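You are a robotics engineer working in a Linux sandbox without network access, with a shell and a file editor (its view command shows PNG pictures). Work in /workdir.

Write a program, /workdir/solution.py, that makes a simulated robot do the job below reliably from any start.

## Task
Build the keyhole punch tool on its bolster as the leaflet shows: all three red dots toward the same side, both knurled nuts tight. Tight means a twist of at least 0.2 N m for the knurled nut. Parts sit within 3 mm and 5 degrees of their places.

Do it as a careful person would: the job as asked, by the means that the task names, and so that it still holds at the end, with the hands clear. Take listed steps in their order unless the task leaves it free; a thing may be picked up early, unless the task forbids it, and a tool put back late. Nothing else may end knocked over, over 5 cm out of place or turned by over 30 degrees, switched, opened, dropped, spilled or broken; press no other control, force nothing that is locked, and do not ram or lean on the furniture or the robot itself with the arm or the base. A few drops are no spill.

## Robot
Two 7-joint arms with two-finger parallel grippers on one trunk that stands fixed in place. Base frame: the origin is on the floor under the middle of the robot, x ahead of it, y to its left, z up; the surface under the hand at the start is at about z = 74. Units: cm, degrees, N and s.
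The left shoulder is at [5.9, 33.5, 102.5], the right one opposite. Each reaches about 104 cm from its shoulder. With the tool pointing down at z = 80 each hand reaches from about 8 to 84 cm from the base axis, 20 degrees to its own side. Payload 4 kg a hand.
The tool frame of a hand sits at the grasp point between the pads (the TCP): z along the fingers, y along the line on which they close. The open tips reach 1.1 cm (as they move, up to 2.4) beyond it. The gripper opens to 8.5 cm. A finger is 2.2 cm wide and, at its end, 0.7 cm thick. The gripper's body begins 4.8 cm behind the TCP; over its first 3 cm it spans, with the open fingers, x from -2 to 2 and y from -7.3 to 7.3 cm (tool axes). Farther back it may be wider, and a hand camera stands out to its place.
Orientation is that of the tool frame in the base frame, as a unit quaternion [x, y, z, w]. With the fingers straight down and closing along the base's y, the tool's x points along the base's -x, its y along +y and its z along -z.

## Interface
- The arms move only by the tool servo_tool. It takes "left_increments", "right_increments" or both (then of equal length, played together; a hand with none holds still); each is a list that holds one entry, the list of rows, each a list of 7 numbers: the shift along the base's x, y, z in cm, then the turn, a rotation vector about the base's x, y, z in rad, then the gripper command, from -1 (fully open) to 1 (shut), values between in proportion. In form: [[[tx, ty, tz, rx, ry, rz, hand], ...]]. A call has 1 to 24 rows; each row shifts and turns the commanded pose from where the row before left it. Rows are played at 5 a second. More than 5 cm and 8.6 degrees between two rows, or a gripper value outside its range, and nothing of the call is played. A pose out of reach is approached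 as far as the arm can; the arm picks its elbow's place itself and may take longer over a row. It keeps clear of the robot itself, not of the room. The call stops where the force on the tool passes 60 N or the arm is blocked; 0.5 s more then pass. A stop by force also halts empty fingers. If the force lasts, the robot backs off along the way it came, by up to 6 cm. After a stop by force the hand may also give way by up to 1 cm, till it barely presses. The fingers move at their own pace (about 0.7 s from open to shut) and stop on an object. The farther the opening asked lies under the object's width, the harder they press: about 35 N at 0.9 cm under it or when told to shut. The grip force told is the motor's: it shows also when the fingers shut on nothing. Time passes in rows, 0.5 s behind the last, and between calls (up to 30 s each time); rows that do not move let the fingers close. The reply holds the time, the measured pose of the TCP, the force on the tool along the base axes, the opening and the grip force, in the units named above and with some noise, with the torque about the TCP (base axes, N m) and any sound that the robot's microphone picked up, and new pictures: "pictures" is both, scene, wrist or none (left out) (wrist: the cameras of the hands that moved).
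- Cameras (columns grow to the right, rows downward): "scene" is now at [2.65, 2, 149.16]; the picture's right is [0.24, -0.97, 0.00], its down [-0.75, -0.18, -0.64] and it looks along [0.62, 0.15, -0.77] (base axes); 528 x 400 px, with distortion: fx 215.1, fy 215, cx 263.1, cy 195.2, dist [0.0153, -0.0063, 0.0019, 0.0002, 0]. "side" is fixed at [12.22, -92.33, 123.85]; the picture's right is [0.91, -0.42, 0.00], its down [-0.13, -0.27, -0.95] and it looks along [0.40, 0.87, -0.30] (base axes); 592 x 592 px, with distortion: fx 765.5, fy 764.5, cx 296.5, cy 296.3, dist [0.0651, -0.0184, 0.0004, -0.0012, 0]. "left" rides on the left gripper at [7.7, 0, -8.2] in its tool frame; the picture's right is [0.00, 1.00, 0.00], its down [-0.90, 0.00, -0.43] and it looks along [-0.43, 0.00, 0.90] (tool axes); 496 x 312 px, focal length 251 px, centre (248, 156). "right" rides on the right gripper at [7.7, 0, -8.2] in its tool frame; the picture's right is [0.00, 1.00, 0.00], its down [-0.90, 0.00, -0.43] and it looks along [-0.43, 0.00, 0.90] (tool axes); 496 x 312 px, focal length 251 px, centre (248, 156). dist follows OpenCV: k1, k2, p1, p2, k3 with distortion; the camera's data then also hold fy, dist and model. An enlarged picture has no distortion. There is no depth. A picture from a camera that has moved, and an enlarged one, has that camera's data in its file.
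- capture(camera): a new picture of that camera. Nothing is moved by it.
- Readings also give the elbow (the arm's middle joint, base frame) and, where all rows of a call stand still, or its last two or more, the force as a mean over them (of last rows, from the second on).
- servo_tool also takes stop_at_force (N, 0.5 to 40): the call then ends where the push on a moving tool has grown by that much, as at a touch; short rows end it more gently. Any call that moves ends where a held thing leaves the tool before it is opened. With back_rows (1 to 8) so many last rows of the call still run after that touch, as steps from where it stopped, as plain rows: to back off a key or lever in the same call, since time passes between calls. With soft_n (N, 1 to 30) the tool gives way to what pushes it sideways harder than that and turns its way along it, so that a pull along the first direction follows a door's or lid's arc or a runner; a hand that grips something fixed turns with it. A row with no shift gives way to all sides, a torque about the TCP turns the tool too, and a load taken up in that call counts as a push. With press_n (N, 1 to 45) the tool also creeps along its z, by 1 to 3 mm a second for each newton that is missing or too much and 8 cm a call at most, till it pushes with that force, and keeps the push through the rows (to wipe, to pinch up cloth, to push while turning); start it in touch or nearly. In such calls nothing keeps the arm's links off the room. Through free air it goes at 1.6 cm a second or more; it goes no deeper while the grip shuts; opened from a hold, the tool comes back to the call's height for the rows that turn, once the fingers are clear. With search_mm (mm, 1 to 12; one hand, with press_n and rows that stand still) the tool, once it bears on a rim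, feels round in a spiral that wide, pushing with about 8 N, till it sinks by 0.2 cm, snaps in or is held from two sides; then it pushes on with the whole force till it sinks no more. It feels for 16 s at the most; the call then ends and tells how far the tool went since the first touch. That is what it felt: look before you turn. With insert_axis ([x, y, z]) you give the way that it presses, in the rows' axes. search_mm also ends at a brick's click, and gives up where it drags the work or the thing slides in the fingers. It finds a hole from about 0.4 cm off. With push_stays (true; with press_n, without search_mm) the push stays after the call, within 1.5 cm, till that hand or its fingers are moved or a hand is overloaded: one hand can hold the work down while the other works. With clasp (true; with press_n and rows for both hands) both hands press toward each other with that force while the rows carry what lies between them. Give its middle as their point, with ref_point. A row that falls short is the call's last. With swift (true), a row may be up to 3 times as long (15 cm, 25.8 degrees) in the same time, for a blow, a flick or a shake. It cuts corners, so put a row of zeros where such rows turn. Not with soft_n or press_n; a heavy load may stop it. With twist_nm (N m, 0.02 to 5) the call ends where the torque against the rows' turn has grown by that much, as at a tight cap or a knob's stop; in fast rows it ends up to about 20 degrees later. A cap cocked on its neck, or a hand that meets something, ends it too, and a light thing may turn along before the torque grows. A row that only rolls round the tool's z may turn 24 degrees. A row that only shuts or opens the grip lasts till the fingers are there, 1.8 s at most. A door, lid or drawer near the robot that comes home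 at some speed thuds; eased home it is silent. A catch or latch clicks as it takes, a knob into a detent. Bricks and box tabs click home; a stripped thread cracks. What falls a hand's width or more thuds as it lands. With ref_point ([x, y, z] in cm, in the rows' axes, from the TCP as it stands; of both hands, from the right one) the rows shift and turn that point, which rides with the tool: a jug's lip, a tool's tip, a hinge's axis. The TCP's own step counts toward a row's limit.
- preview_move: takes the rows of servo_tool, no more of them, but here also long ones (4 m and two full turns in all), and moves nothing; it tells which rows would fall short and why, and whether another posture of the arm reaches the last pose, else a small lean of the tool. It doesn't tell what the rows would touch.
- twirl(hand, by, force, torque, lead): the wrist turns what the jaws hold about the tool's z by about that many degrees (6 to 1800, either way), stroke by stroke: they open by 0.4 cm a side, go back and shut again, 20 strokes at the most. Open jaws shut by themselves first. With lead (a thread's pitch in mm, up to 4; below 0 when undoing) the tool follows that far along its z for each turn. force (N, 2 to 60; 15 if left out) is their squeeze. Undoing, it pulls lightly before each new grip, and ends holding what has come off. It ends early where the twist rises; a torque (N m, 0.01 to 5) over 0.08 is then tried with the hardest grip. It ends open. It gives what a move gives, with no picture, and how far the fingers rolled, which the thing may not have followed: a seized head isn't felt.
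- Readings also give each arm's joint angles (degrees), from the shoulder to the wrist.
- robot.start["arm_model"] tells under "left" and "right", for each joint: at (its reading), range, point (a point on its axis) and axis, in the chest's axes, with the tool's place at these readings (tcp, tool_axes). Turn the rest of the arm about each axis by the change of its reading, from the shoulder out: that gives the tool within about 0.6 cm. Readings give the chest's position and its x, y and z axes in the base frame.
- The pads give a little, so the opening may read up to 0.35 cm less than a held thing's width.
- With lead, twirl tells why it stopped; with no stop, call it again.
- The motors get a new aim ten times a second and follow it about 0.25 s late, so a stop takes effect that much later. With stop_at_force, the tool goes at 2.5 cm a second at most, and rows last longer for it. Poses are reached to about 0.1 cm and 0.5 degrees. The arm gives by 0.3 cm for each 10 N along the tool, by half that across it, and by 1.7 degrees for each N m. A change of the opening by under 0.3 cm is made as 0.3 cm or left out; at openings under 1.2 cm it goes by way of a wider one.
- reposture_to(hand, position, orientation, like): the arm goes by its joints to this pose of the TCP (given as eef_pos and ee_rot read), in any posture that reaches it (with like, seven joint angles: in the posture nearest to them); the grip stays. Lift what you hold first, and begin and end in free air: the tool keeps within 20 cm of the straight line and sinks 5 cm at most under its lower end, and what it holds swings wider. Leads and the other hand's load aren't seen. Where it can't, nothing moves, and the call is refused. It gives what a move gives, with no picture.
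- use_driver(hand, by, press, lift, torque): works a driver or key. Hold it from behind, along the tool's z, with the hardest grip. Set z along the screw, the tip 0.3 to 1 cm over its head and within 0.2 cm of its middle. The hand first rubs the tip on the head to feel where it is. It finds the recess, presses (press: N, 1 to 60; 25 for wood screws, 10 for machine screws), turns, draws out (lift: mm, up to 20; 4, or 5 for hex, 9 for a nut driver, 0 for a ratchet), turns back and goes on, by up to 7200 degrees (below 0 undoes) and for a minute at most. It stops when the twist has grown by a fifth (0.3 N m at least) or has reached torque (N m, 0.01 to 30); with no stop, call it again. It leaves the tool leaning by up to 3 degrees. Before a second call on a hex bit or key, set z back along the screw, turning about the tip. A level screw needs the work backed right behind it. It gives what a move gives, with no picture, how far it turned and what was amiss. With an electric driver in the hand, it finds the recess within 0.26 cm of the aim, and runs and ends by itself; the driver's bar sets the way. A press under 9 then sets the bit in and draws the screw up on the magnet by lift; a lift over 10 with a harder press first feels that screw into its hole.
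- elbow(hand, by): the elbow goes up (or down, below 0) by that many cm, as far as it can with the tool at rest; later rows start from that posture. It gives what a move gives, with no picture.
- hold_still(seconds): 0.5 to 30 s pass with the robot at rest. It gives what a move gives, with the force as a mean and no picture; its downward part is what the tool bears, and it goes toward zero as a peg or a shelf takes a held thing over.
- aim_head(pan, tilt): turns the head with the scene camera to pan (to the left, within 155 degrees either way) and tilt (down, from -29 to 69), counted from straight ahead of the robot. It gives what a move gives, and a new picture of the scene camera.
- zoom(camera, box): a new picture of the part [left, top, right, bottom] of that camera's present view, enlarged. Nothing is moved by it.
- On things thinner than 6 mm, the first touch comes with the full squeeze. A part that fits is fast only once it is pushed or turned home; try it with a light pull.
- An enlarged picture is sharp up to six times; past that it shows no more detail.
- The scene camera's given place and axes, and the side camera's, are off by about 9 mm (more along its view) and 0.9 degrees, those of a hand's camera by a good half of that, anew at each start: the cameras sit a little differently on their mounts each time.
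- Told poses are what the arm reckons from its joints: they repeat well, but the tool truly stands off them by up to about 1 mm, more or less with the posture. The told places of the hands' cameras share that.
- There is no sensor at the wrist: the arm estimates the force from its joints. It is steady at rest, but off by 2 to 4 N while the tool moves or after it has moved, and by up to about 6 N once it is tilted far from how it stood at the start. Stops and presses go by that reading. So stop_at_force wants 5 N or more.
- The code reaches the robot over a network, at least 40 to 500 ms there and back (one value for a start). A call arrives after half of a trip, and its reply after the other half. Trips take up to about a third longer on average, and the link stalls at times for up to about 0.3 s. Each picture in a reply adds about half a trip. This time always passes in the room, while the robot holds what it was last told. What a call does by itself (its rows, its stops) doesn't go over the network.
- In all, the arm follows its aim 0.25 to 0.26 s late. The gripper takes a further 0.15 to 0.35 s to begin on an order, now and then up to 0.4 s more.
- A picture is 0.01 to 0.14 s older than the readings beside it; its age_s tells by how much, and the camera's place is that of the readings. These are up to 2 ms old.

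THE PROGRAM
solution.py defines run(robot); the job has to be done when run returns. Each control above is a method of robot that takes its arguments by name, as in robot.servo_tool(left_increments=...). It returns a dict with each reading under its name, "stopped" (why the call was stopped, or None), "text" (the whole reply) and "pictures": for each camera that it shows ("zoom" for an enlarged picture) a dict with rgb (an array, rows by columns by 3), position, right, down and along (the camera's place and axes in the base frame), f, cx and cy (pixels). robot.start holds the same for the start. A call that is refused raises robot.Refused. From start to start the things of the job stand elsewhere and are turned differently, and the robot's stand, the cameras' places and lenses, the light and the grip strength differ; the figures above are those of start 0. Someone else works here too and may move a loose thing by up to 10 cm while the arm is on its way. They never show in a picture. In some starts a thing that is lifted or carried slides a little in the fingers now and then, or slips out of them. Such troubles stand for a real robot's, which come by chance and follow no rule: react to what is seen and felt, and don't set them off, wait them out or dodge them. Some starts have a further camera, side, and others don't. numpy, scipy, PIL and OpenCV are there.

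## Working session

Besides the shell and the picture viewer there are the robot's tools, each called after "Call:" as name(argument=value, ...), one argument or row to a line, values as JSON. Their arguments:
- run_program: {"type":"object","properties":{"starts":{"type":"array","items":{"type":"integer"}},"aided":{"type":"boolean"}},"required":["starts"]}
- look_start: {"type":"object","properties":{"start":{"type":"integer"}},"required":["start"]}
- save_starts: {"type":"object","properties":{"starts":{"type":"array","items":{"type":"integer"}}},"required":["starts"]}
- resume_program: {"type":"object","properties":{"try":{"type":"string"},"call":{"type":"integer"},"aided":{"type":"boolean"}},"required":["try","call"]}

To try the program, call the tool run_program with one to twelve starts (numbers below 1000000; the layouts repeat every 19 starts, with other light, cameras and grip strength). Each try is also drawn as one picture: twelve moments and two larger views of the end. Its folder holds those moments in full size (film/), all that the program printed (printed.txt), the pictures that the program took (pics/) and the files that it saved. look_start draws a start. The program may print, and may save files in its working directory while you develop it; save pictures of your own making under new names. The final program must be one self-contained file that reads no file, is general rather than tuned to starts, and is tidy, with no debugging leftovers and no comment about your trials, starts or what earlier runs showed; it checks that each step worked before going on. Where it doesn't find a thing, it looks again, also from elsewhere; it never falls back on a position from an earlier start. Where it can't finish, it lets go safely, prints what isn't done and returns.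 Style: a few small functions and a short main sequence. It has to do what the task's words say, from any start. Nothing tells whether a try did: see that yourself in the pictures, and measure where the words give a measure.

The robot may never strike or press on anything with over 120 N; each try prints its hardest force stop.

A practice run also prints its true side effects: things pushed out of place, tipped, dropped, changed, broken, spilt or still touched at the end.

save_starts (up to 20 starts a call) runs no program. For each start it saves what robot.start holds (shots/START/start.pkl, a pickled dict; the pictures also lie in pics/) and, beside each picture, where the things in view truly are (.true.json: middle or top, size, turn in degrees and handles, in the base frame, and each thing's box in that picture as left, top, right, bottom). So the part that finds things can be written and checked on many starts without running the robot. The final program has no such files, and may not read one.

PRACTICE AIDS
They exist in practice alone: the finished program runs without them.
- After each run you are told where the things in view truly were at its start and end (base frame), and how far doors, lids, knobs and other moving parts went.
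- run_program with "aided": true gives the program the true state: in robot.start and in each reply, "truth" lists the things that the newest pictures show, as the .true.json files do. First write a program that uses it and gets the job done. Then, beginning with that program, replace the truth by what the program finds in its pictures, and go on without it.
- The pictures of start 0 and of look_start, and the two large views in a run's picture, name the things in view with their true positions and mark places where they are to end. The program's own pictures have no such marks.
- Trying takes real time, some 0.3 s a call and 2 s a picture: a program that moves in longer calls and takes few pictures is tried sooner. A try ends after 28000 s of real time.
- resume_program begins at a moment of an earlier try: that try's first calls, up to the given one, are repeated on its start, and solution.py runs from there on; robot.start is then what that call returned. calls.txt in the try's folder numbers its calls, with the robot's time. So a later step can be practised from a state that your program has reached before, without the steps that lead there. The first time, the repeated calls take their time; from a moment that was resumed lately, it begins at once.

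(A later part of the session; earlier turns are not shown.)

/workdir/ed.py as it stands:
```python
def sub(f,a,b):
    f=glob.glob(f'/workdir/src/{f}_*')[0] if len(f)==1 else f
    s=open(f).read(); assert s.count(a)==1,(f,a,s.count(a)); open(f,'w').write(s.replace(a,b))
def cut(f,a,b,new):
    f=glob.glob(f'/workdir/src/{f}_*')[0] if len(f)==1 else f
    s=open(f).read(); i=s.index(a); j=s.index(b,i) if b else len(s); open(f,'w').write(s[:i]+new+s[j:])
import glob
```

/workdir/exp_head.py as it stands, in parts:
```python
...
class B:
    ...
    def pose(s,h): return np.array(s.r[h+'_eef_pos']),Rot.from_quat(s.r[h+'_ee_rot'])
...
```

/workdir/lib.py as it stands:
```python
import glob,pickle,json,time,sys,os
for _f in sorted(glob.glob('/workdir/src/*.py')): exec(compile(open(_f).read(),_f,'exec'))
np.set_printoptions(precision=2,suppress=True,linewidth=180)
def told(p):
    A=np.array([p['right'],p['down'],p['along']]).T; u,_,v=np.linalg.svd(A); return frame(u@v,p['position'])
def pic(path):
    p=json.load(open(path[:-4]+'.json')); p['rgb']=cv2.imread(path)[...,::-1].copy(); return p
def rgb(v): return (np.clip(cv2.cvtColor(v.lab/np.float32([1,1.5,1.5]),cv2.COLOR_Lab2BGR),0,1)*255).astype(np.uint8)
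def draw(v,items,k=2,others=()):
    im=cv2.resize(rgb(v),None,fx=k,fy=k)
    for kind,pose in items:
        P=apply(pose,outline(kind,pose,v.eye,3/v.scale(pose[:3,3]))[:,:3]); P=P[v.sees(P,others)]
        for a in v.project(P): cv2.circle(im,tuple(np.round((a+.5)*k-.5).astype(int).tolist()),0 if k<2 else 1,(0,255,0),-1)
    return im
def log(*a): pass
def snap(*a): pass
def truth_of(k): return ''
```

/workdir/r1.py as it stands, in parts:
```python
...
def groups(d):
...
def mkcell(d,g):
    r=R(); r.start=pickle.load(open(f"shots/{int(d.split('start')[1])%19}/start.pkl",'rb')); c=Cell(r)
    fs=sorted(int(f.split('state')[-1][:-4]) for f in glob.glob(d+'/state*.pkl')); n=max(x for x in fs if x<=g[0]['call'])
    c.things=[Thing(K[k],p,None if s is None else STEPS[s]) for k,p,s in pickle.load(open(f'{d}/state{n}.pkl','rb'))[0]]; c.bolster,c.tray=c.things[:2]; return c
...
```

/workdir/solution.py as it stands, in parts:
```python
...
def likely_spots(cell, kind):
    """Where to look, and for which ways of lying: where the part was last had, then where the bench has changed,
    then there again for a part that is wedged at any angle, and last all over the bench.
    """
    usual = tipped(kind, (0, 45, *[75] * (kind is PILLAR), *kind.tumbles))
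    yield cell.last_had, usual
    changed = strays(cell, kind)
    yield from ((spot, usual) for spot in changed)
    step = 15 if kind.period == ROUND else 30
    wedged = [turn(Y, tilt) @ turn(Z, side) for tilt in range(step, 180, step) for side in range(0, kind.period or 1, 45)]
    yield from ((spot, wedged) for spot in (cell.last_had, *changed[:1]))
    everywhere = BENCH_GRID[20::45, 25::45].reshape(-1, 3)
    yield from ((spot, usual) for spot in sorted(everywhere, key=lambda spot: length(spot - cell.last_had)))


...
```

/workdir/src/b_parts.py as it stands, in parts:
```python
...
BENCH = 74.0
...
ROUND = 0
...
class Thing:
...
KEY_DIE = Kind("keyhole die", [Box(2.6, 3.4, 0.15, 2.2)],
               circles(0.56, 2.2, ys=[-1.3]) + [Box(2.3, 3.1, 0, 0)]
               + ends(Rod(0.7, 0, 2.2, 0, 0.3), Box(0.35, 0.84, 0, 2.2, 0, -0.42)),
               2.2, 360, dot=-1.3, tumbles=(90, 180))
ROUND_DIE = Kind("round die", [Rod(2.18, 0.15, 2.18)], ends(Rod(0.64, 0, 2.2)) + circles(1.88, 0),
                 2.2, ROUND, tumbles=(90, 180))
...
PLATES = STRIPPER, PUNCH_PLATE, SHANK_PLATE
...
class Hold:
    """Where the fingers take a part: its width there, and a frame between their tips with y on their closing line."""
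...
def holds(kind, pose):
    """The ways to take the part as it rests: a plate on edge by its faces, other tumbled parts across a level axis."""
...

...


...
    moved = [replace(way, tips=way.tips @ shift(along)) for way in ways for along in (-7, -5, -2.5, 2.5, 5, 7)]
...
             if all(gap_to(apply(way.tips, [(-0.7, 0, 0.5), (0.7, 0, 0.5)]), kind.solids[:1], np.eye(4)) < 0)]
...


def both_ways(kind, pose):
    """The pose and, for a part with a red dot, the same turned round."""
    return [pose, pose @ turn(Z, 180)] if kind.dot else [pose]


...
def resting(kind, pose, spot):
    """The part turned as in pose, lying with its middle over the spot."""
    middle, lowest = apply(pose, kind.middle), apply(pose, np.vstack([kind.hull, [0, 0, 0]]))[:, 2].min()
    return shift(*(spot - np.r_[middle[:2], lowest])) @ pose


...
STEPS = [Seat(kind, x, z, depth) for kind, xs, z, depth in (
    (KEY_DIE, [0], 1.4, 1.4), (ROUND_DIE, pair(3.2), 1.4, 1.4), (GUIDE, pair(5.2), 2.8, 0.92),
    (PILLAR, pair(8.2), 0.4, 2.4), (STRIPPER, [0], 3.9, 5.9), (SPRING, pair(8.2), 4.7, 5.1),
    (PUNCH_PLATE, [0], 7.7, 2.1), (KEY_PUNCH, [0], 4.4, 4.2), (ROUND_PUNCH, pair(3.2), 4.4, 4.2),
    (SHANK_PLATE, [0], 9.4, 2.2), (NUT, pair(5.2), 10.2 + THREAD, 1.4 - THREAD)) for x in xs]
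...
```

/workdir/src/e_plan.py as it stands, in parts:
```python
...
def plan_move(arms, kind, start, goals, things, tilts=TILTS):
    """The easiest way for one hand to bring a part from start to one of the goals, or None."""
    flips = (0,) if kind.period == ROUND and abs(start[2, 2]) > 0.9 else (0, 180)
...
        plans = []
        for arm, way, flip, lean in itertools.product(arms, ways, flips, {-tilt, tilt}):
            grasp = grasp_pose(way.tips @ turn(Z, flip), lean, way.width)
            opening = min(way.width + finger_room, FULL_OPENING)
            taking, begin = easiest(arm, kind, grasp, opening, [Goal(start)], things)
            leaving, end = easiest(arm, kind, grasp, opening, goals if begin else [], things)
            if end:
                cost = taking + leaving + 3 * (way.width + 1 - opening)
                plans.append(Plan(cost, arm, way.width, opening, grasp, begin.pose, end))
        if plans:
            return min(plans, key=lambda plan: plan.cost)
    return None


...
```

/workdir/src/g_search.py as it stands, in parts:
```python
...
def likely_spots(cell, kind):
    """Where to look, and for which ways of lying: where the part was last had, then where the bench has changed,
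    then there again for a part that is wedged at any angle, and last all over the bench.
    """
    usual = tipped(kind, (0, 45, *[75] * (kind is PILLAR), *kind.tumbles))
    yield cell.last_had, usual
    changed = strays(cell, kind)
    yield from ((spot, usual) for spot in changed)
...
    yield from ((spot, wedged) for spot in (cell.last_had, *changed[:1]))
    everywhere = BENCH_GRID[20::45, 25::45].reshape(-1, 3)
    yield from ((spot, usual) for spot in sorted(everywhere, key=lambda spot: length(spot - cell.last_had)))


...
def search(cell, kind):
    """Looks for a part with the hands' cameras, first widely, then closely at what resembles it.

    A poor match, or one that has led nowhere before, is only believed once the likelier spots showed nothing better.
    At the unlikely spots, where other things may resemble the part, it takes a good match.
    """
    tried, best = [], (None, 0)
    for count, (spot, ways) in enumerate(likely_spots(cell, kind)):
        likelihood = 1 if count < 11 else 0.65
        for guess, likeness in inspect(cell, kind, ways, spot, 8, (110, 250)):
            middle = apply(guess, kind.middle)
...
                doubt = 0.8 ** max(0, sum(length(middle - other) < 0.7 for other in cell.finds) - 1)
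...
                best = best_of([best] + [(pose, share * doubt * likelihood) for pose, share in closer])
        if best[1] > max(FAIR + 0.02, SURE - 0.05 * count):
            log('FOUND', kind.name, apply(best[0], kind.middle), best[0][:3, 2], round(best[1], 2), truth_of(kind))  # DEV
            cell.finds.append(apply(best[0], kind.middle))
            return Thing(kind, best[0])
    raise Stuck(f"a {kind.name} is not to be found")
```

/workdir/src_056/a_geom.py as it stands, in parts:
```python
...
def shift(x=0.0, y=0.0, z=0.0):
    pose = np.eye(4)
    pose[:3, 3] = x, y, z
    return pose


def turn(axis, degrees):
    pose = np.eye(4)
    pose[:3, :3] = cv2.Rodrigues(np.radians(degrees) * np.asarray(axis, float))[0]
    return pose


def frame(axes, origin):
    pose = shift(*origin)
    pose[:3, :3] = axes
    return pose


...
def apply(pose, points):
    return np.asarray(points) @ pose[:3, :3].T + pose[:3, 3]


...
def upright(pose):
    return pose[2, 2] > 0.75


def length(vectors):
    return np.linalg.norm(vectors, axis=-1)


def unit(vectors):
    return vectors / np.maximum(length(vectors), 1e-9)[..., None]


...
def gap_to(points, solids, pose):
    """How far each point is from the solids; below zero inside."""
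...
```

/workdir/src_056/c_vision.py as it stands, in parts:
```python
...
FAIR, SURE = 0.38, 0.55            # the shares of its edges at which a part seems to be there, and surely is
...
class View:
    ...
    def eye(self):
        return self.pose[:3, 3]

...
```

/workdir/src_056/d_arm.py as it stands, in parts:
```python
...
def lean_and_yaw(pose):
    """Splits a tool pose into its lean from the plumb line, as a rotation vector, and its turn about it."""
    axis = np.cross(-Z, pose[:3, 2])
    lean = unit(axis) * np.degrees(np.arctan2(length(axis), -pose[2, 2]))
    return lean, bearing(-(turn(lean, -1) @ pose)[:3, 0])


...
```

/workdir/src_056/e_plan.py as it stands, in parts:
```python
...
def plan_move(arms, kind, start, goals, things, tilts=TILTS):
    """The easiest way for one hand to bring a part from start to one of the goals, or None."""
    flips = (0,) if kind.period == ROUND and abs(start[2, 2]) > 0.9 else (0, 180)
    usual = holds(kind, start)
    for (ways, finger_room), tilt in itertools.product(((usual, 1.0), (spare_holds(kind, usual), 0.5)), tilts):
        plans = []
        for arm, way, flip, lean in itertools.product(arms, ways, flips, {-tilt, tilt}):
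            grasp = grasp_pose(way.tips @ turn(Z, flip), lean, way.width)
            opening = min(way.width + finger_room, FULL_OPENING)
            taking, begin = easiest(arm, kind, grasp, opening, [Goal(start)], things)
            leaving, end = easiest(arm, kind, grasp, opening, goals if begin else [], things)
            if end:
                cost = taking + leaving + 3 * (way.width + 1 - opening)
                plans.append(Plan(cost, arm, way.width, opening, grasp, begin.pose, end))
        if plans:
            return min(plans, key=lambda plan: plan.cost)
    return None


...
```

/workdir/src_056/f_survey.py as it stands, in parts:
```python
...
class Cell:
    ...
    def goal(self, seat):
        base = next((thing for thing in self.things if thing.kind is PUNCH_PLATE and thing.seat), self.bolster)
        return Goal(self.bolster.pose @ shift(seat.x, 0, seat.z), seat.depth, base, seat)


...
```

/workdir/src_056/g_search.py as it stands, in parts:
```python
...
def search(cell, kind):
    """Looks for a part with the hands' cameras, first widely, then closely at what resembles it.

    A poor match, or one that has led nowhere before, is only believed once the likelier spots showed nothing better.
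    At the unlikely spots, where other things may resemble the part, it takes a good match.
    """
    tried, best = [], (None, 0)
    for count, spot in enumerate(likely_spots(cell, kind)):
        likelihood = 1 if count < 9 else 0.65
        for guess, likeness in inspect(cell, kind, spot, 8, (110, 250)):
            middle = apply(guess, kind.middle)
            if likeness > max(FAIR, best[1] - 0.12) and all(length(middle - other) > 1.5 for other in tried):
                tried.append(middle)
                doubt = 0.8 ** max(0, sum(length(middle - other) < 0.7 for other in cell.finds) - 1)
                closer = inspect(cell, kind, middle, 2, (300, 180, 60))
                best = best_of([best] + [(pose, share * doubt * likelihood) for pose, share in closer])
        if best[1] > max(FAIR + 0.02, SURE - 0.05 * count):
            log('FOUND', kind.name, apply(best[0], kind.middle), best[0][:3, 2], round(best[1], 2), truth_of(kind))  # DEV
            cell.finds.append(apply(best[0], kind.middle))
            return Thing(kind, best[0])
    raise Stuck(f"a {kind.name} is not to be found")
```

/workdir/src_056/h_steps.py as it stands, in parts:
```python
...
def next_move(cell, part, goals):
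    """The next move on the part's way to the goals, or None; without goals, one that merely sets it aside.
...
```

```bash
cd /workdir && python3 - <<'EOF'
from ed import *
cut('b', 'def spare_holds', 'def both_ways', '''def shallow_hold(kind, pose, way):
    """The hold from straight above and only just past the part's middle, for a part that is wedged in a hollow."""
    across, axis, tips = way.tips[:3, 1:].T
    up = unit(pose[2, :3] - (pose[2, :3] @ across) * across)
    tips = tips + ((kind.middle - tips) @ axis) * axis - 0.3 * up
    return Hold(way.width, frame(np.transpose([np.cross(across, up), across, up]), tips))


def spare_holds(kind, pose):
    """The holds, the same holds farther along a long part, and shallow ones for a tumbled part."""
    ways = holds(kind, pose)
    moved = [replace(way, tips=way.tips @ shift(along)) for way in ways for along in (-7, -5, -2.5, 2.5, 5, 7)]
    moved = [way for way in moved
             if all(gap_to(apply(way.tips, [(-0.7, 0, 0.5), (0.7, 0, 0.5)]), kind.solids[:1], np.eye(4)) < 0)]
    return ways + moved + [shallow_hold(kind, pose, way) for way in ways if not upright(pose) and kind not in PLATES]


''')
sub('e', '''    usual = holds(kind, start)
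    for (ways, finger_room), tilt in itertools.product(((usual, 1.0), (spare_holds(kind, usual), 0.5)), tilts):
''', '''    choices = (holds(kind, start), 1.0), (spare_holds(kind, start), 0.5)
    for (ways, finger_room), tilt in itertools.product(choices, tilts):
''')
sub('g', '''    step = 15 if kind.period == ROUND else 30
    wedged = [turn(Y, tilt) @ turn(Z, side) for tilt in range(step, 180, step) for side in range(0, kind.period or 1, 45)]
''', '''    tilts = range(15, 180, 15) if kind.period == ROUND else range(30, 180, 30)
    wedged = [turn(Y, tilt) @ turn(Z, side) for tilt in tilts for side in range(0, kind.period or 1, 45)]
''')
sub('g', '''            if likeness > max(FAIR, best[1] - 0.12) and all(length(middle - other) > 1.5 for other in tried):
                tried.append(middle)
''', '''            fresh = all(length(middle - other) > 1.5 or sought is not ways for other, sought in tried)
            if likeness > max(FAIR, best[1] - 0.12) and fresh:
                tried.append((middle, ways))
''')
EOF
cat > n12.py <<'EOF'
from r1 import *
d='runs/057_start94'
g=[g for g,T in groups(d) if g[0]['name']=='insp2'][0]
c=mkcell(d,g); pose=g[0]['items'][0][1]
def show(kind,pose,name):
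    part=Thing(kind,pose); c.things.append(part); seat=[s for s in STEPS if s.kind is kind][0]; out=[]; t=time.time()
    for i in range(5):
        p=next_move(c,part,[c.goal(seat)])
        if not p: out.append('NONE'); break
        out.append(f"{p.arm.side[0]} w{p.width:.1f} lean {length(lean_and_yaw(p.start@p.grasp)[0]):.0f}>{length(lean_and_yaw(p.goal.pose@p.grasp)[0]):.0f} up{p.goal.pose[2,2]:.0f}")
        if p.goal.seat: break
        part.pose=resting(kind,p.goal.pose,[*apply(p.goal.pose,kind.middle)[:2],BENCH])
    c.things.remove(part); print(name,'|'.join(out),round(time.time()-t),flush=True)
show(KEY_DIE,pose,'real')
B=c.bolster.pose
for kind,x,zs in ((KEY_DIE,0,3.5),(ROUND_DIE,3.2,3.3)):
    for tilt,side,yaw in ((60,0,0),(60,90,90),(90,45,90),(120,0,0),(135,90,90),(150,45,20)):
        show(kind,B@shift(x,0,zs)@turn(Z,yaw)@turn(Y,tilt)@turn(Z,side)@shift(*-kind.middle),f'{kind.name} {tilt},{side},{yaw}')
EOF
timeout 560 python3 n12.py
```

```text
real l w2.2 lean 0>46 up0|l w2.6 lean 36>54 up1|l w2.6 lean 0>0 up1 8
keyhole die 60,0,0 l w3.4 lean 6>54 up1|l w3.4 lean 0>0 up1 0
keyhole die 60,90,90 l w2.6 lean 8>53 up1|l w3.4 lean 0>0 up1 0
keyhole die 90,45,90 l w2.2 lean 15>30 up0|l w2.6 lean 45>45 up1|l w3.4 lean 0>0 up1 10
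keyhole die 120,0,0 l w3.4 lean 15>15 up0|l w3.4 lean 45>45 up1|l w2.6 lean 0>0 up1 13
keyhole die 135,90,90 l w2.6 lean 0>45 up0|l w2.6 lean 0>0 up0|l w2.6 lean 45>45 up1|l w3.4 lean 0>0 up1 7
keyhole die 150,45,20 NONE 2
round die 60,0,0 l w2.2 lean 6>54 up1|l w2.2 lean 0>0 up1 1
round die 60,90,90 l w2.2 lean 6>54 up1|l w2.2 lean 0>0 up1 1
round die 90,45,90 l w2.2 lean 0>0 up0|l w2.2 lean 36>54 up1|l w2.2 lean 0>0 up1 19
round die 120,0,0 NONE 15
round die 135,90,90 l w2.2 lean 0>45 up0|l w2.2 lean 0>0 up0|l w2.2 lean 45>45 up1|l w2.2 lean 0>0 up1 9
round die 150,45,20 l w2.2 lean 7>53 up0|l w2.2 lean 0>0 up0|l w2.2 lean 45>45 up1|l w2.2 lean 0>0 up1 12
```

```bash
cd /workdir && ls && cat build.sh final.sh && wc -l src/*.py && diff -r src_056 src
```

```text
all_truth.txt
build.sh
ctx.sh
dev
ed.py
ev.sh
exp_head.py
final.sh
hs.py
lib.py
m1.pkl
m1.py
m2.pkl
m2.py
m3.py
m4.py
m5.py
meas.py
mont.py
mosaic.py
n1.py
n10.py
n11.py
n12.py
n2.py
n3.py
n4.py
n5.py
n9.py
pics
prev.npy
q.py
r1.py
r1.sh
runs
s1.py
s2.py
s3.py
s4.py
s5.py
s6.py
s7.py
s8.py
s9.py
shots
showlog.sh
solution.py
solution_047.py
solution_056.py
src
src_017
src_020
src_036
src_042
src_046
src_047
src_056
src_v1
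start0
t1.py
t2.py
t3.py
t4.py
t5.py
t6.py
t7.py
t8.py
t9.py
vw.py
#!/bin/bash
# build.sh [dev files...]
cd /workdir; cat src/*.py "$@" > solution.py; python3 -c "import ast;ast.parse(open('solution.py').read())"
#!/bin/bash
cd /workdir; cat src/*.py | grep -v '# DEV$' > solution.py; python3 -c "import ast;ast.parse(open('solution.py').read())"; wc -l solution.py
  182 src/a_geom.py
  204 src/b_parts.py
  246 src/c_vision.py
  195 src/d_arm.py
  163 src/e_plan.py
  214 src/f_survey.py
  142 src/g_search.py
  419 src/h_steps.py
 1765 total
diff -r src_056/b_parts.py src/b_parts.py
150,151c150,160
< def spare_holds(kind, ways):
<     """The holds, and the same holds farther along a long part."""
---
> def shallow_hold(kind, pose, way):
>     """The hold from straight above and only just past the part's middle, for a part that is wedged in a hollow."""
>     across, axis, tips = way.tips[:3, 1:].T
>     up = unit(pose[2, :3] - (pose[2, :3] @ across) * across)
>     tips = tips + ((kind.middle - tips) @ axis) * axis - 0.3 * up
>     return Hold(way.width, frame(np.transpose([np.cross(across, up), across, up]), tips))
> 
> 
> def spare_holds(kind, pose):
>     """The holds, the same holds farther along a long part, and shallow ones for a tumbled part."""
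>     ways = holds(kind, pose)
153,154c162,164
<     return ways + [way for way in moved
<                    if all(gap_to(apply(way.tips, [(-0.7, 0, 0.5), (0.7, 0, 0.5)]), kind.solids[:1], np.eye(4)) < 0)]
---
>     moved = [way for way in moved
>              if all(gap_to(apply(way.tips, [(-0.7, 0, 0.5), (0.7, 0, 0.5)]), kind.solids[:1], np.eye(4)) < 0)]
>     return ways + moved + [shallow_hold(kind, pose, way) for way in ways if not upright(pose) and kind not in PLATES]
diff -r src_056/e_plan.py src/e_plan.py
85,86c85,86
<     usual = holds(kind, start)
<     for (ways, finger_room), tilt in itertools.product(((usual, 1.0), (spare_holds(kind, usual), 0.5)), tilts):
---
>     choices = (holds(kind, start), 1.0), (spare_holds(kind, start), 0.5)
>     for (ways, finger_room), tilt in itertools.product(choices, tilts):
diff -r src_056/g_search.py src/g_search.py
21,24c21,32
<     """Where to look: where the part was last had, then where the bench has changed, then all over it."""
<     yield cell.last_had
<     yield from strays(cell, kind)
<     yield from sorted(BENCH_GRID[20::45, 25::45].reshape(-1, 3), key=lambda spot: length(spot - cell.last_had))
---
>     """Where to look, and for which ways of lying: where the part was last had, then where the bench has changed,
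>     then there again for a part that is wedged at any angle, and last all over the bench.
>     """
>     usual = tipped(kind, (0, 45, *[75] * (kind is PILLAR), *kind.tumbles))
>     yield cell.last_had, usual
>     changed = strays(cell, kind)
>     yield from ((spot, usual) for spot in changed)
>     tilts = range(15, 180, 15) if kind.period == ROUND else range(30, 180, 30)
>     wedged = [turn(Y, tilt) @ turn(Z, side) for tilt in tilts for side in range(0, kind.period or 1, 45)]
>     yield from ((spot, wedged) for spot in (cell.last_had, *changed[:1]))
>     everywhere = BENCH_GRID[20::45, 25::45].reshape(-1, 3)
>     yield from ((spot, usual) for spot in sorted(everywhere, key=lambda spot: length(spot - cell.last_had)))
44,45c52,53
< def lying_guesses(cell, views, kind, spot, radius):
<     """The likeliest poses near the spot in which the part rests, any side up, on the bench or on other things."""
---
> def lying_guesses(cell, views, kind, ways, spot, radius):
>     """The likeliest poses near the spot in which the part rests, in one of these ways, on the bench or on things."""
49,50c57
<     slants = (45, 75) if kind is PILLAR else (45,)
<     for view, way, floor in itertools.product(views, tipped(kind, (0, *slants, *kind.tumbles)), floors):
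---
>     for view, way, floor in itertools.product(views, ways, floors):
89c96
< def inspect(cell, kind, spot, radius, rolls):
---
> def inspect(cell, kind, ways, spot, radius, rolls):
102c109
<     guesses = lying_guesses(cell, views, kind, spot, radius) + sum((lodged_guesses(kind, h) for h in hollows), [])
---
>     guesses = lying_guesses(cell, views, kind, ways, spot, radius) + sum((lodged_guesses(kind, h) for h in hollows), [])
121,123c128,130
<     for count, spot in enumerate(likely_spots(cell, kind)):
<         likelihood = 1 if count < 9 else 0.65
<         for guess, likeness in inspect(cell, kind, spot, 8, (110, 250)):
---
>     for count, (spot, ways) in enumerate(likely_spots(cell, kind)):
>         likelihood = 1 if count < 11 else 0.65
>         for guess, likeness in inspect(cell, kind, ways, spot, 8, (110, 250)):
125,126c132,134
<             if likeness > max(FAIR, best[1] - 0.12) and all(length(middle - other) > 1.5 for other in tried):
<                 tried.append(middle)
---
>             fresh = all(length(middle - other) > 1.5 or sought is not ways for other, sought in tried)
>             if likeness > max(FAIR, best[1] - 0.12) and fresh:
>                 tried.append((middle, ways))
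128c136
<                 closer = inspect(cell, kind, middle, 2, (300, 180, 60))
---
>                 closer = inspect(cell, kind, ways, middle, 2, (300, 180, 60))
```

```bash
cd /workdir && cat dev/e24.py && cat dev/log.py && ls runs | tail -20 && df -h . | tail -1
```

```text
_ls = likely_spots
def likely_spots(cell, kind):
    return itertools.islice(_ls(cell, kind), 5)
def run(robot):
    robot = resumed(robot, 18); cell = Cell(robot); prepare(cell)
    global open_steps
    _os = open_steps
    open_steps = lambda cell: [] if robot.n > 260 or len(cell.free_seats()) < 17 else _os(cell)
    try: build(cell)
    except (Stuck, robot.Refused) as e: print('Stopped', e)
    make_way(cell); final(cell)

# ---- DEV
import pickle,time,re
np.set_printoptions(precision=2,suppress=True,linewidth=200)
LOGF=open('log.txt','w')
def log(*a): print(*a,file=LOGF,flush=True)
class Spy:
    def __init__(s,r): s._r=r; s.start=r.start; s.Refused=r.Refused; s.n=0; s.truth=None; s.last=None; SPY[0]=s
    def __getattr__(s,name):
        f=getattr(s._r,name)
        def g(**k):
            s.n+=1
            try: r=f(**k)
            except s.Refused as e: log(f'  #{s.n} {name} REFUSED {e}'); raise
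            s.last=r
            if r.get('truth'): s.truth=r['truth']
            side=k.get('hand') or ('left' if 'left_increments' in k else 'right' if 'right_increments' in k else None)
            if side and side+'_eef_pos' in r:
                o={a:(np.round(b,2).tolist() if not isinstance(b,(str,bool)) else b) for a,b in k.items() if 'incre' not in a and a not in('hand','position','orientation','like')}
                extra=' | '.join(l for l in r['text'].split('\n') if l.strip() and not re.match(r'(time|left_|right_|chest|head pan|(left|right) joints allow)',l)); extra=re.sub('; the commanded pose[^|]*','',extra).replace('the force on the tool changed by as much as was asked','FORCE')
                log(f"  #{s.n} t{r['time']:.0f} {name[:5]} {side[0]}{len(k.get(side+'_increments',[[]])[0])} {o or ''} p{r[side+'_eef_pos']} F{r[side+'_contact_force']} T{r[side+'_ft_torque']} w{r[side+'_grip_width']} j{np.round(r[side+'_joint angles']).astype(int).tolist()} {extra[:400]}")
            return r
        return g
def rgb(v): return (np.clip(cv2.cvtColor(v.lab/np.float32([1,1.5,1.5]),cv2.COLOR_Lab2BGR),0,1)*255).astype(np.uint8)
def draw(v,items,k=1,others=(),blind=True):
    im=cv2.resize(rgb(v),None,fx=k,fy=k)
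    for kind,pose in items:
        P=apply(pose,outline(kind,pose,v.eye,5/v.scale(pose[:3,3]))[:,:3])
        if blind: P=P[v.sees(P,others)]
        for a in v.project(P):
            if abs(a).max()<5000: cv2.circle(im,tuple(np.round((a+.5)*k-.5).astype(int).tolist()),0,(0,255,0),-1)
    return im
SN=[0]
def snap(name,v,items,others=(),*extra):
    SN[0]+=1; cv2.imwrite(f'v{SN[0]:03d}_{name}.jpg',draw(v,items,496//v.size[0],others)); log(f'   [v{SN[0]:03d} call {SPY[0].n}]')
    with open('views.pkl','ab') as f: pickle.dump(dict(n=SN[0],name=name,call=v.call,pose=v.pose,told=v.told,items=[(k.name,p) for k,p in items],others=[(t.kind.name,t.pose) for t in others],fingers=[(2*abs(b.kind.solids[0].y)-.75,b.pose) for b in v.blinds],extra=extra),f)
SPY=[None]
def save(cell):
    pickle.dump(([(t.kind.name,t.pose,STEPS.index(t.seat) if t.seat else None) for t in cell.things],[a.camera_error for a in cell.arms],cell.head_error,None if cell.first_look is None else cell.first_look.astype(np.float16),cell.last_had),open(f'state{cell.robot.n}.pkl','wb'))
def restore(cell,path):
    T,ce,cell.head_error,fl,cell.last_had=pickle.load(open(path,'rb')); cell.first_look=fl.astype(np.float32)
    cell.things=[Thing(K[n],p,None if s is None else STEPS[s]) for n,p,s in T]; cell.bolster,cell.tray=cell.things[:2]
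    for a,e in zip(cell.arms,ce): a.camera_error=e
from contextlib import contextmanager
@contextmanager
def logged(cell):
    try: yield
    except Stuck as e: log('TROUBLE',e,f'cpu{time.process_time():.0f}'); raise
    finally: save(cell)
def prepare(cell): cell.robot.cell=cell
def final(cell):
    if not cell.bolster: return
    p=cell.robot.capture(camera='scene')['pictures']['scene']; v=View(p,told_camera(p),cell.head_error)
    p=cell.robot.zoom(camera='scene',box=zoom_box(v.size,v.project(cell.bolster.place[None]+5*Z)))['pictures']['zoom']; cv2.imwrite('final.png',p['rgb'][...,::-1])
    import resource; log('END',f'cpu{time.process_time():.0f} mem',resource.getrusage(0).ru_maxrss>>10,'tight',cell.tight)
K={k.name:k for k in [*HOLDS,BOLSTER,TRAY,LEAFLET]}
def resumed(robot,s):
    st=pickle.load(open(f'/workdir/shots/{s}/start.pkl','rb')); r=Spy(robot); r.start={**st,**{k:v for k,v in robot.start.items() if k not in('pictures','arm_model')}}; return r
_vi=View.__init__
def _vinit(s,*a,**k): _vi(s,*a,**k); s.call=SPY[0].n
View.__init__=_vinit
def truth_of(kind): return [(t['centre'],t['tilt'],t['yaw']) for t in (SPY[0].truth or []) if t['name']==kind.name]
054_start21
054_start22
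054_start23
054_start24
054_start25
054_start26
054_start27
055_start21
055_start28
056_start88
056_start89
056_start90
056_start91
056_start92
056_start93
056_start94
056_start95
056_start96
056_start97
057_start94
/dev/vda        252G  2.8G   79G   4% /
```

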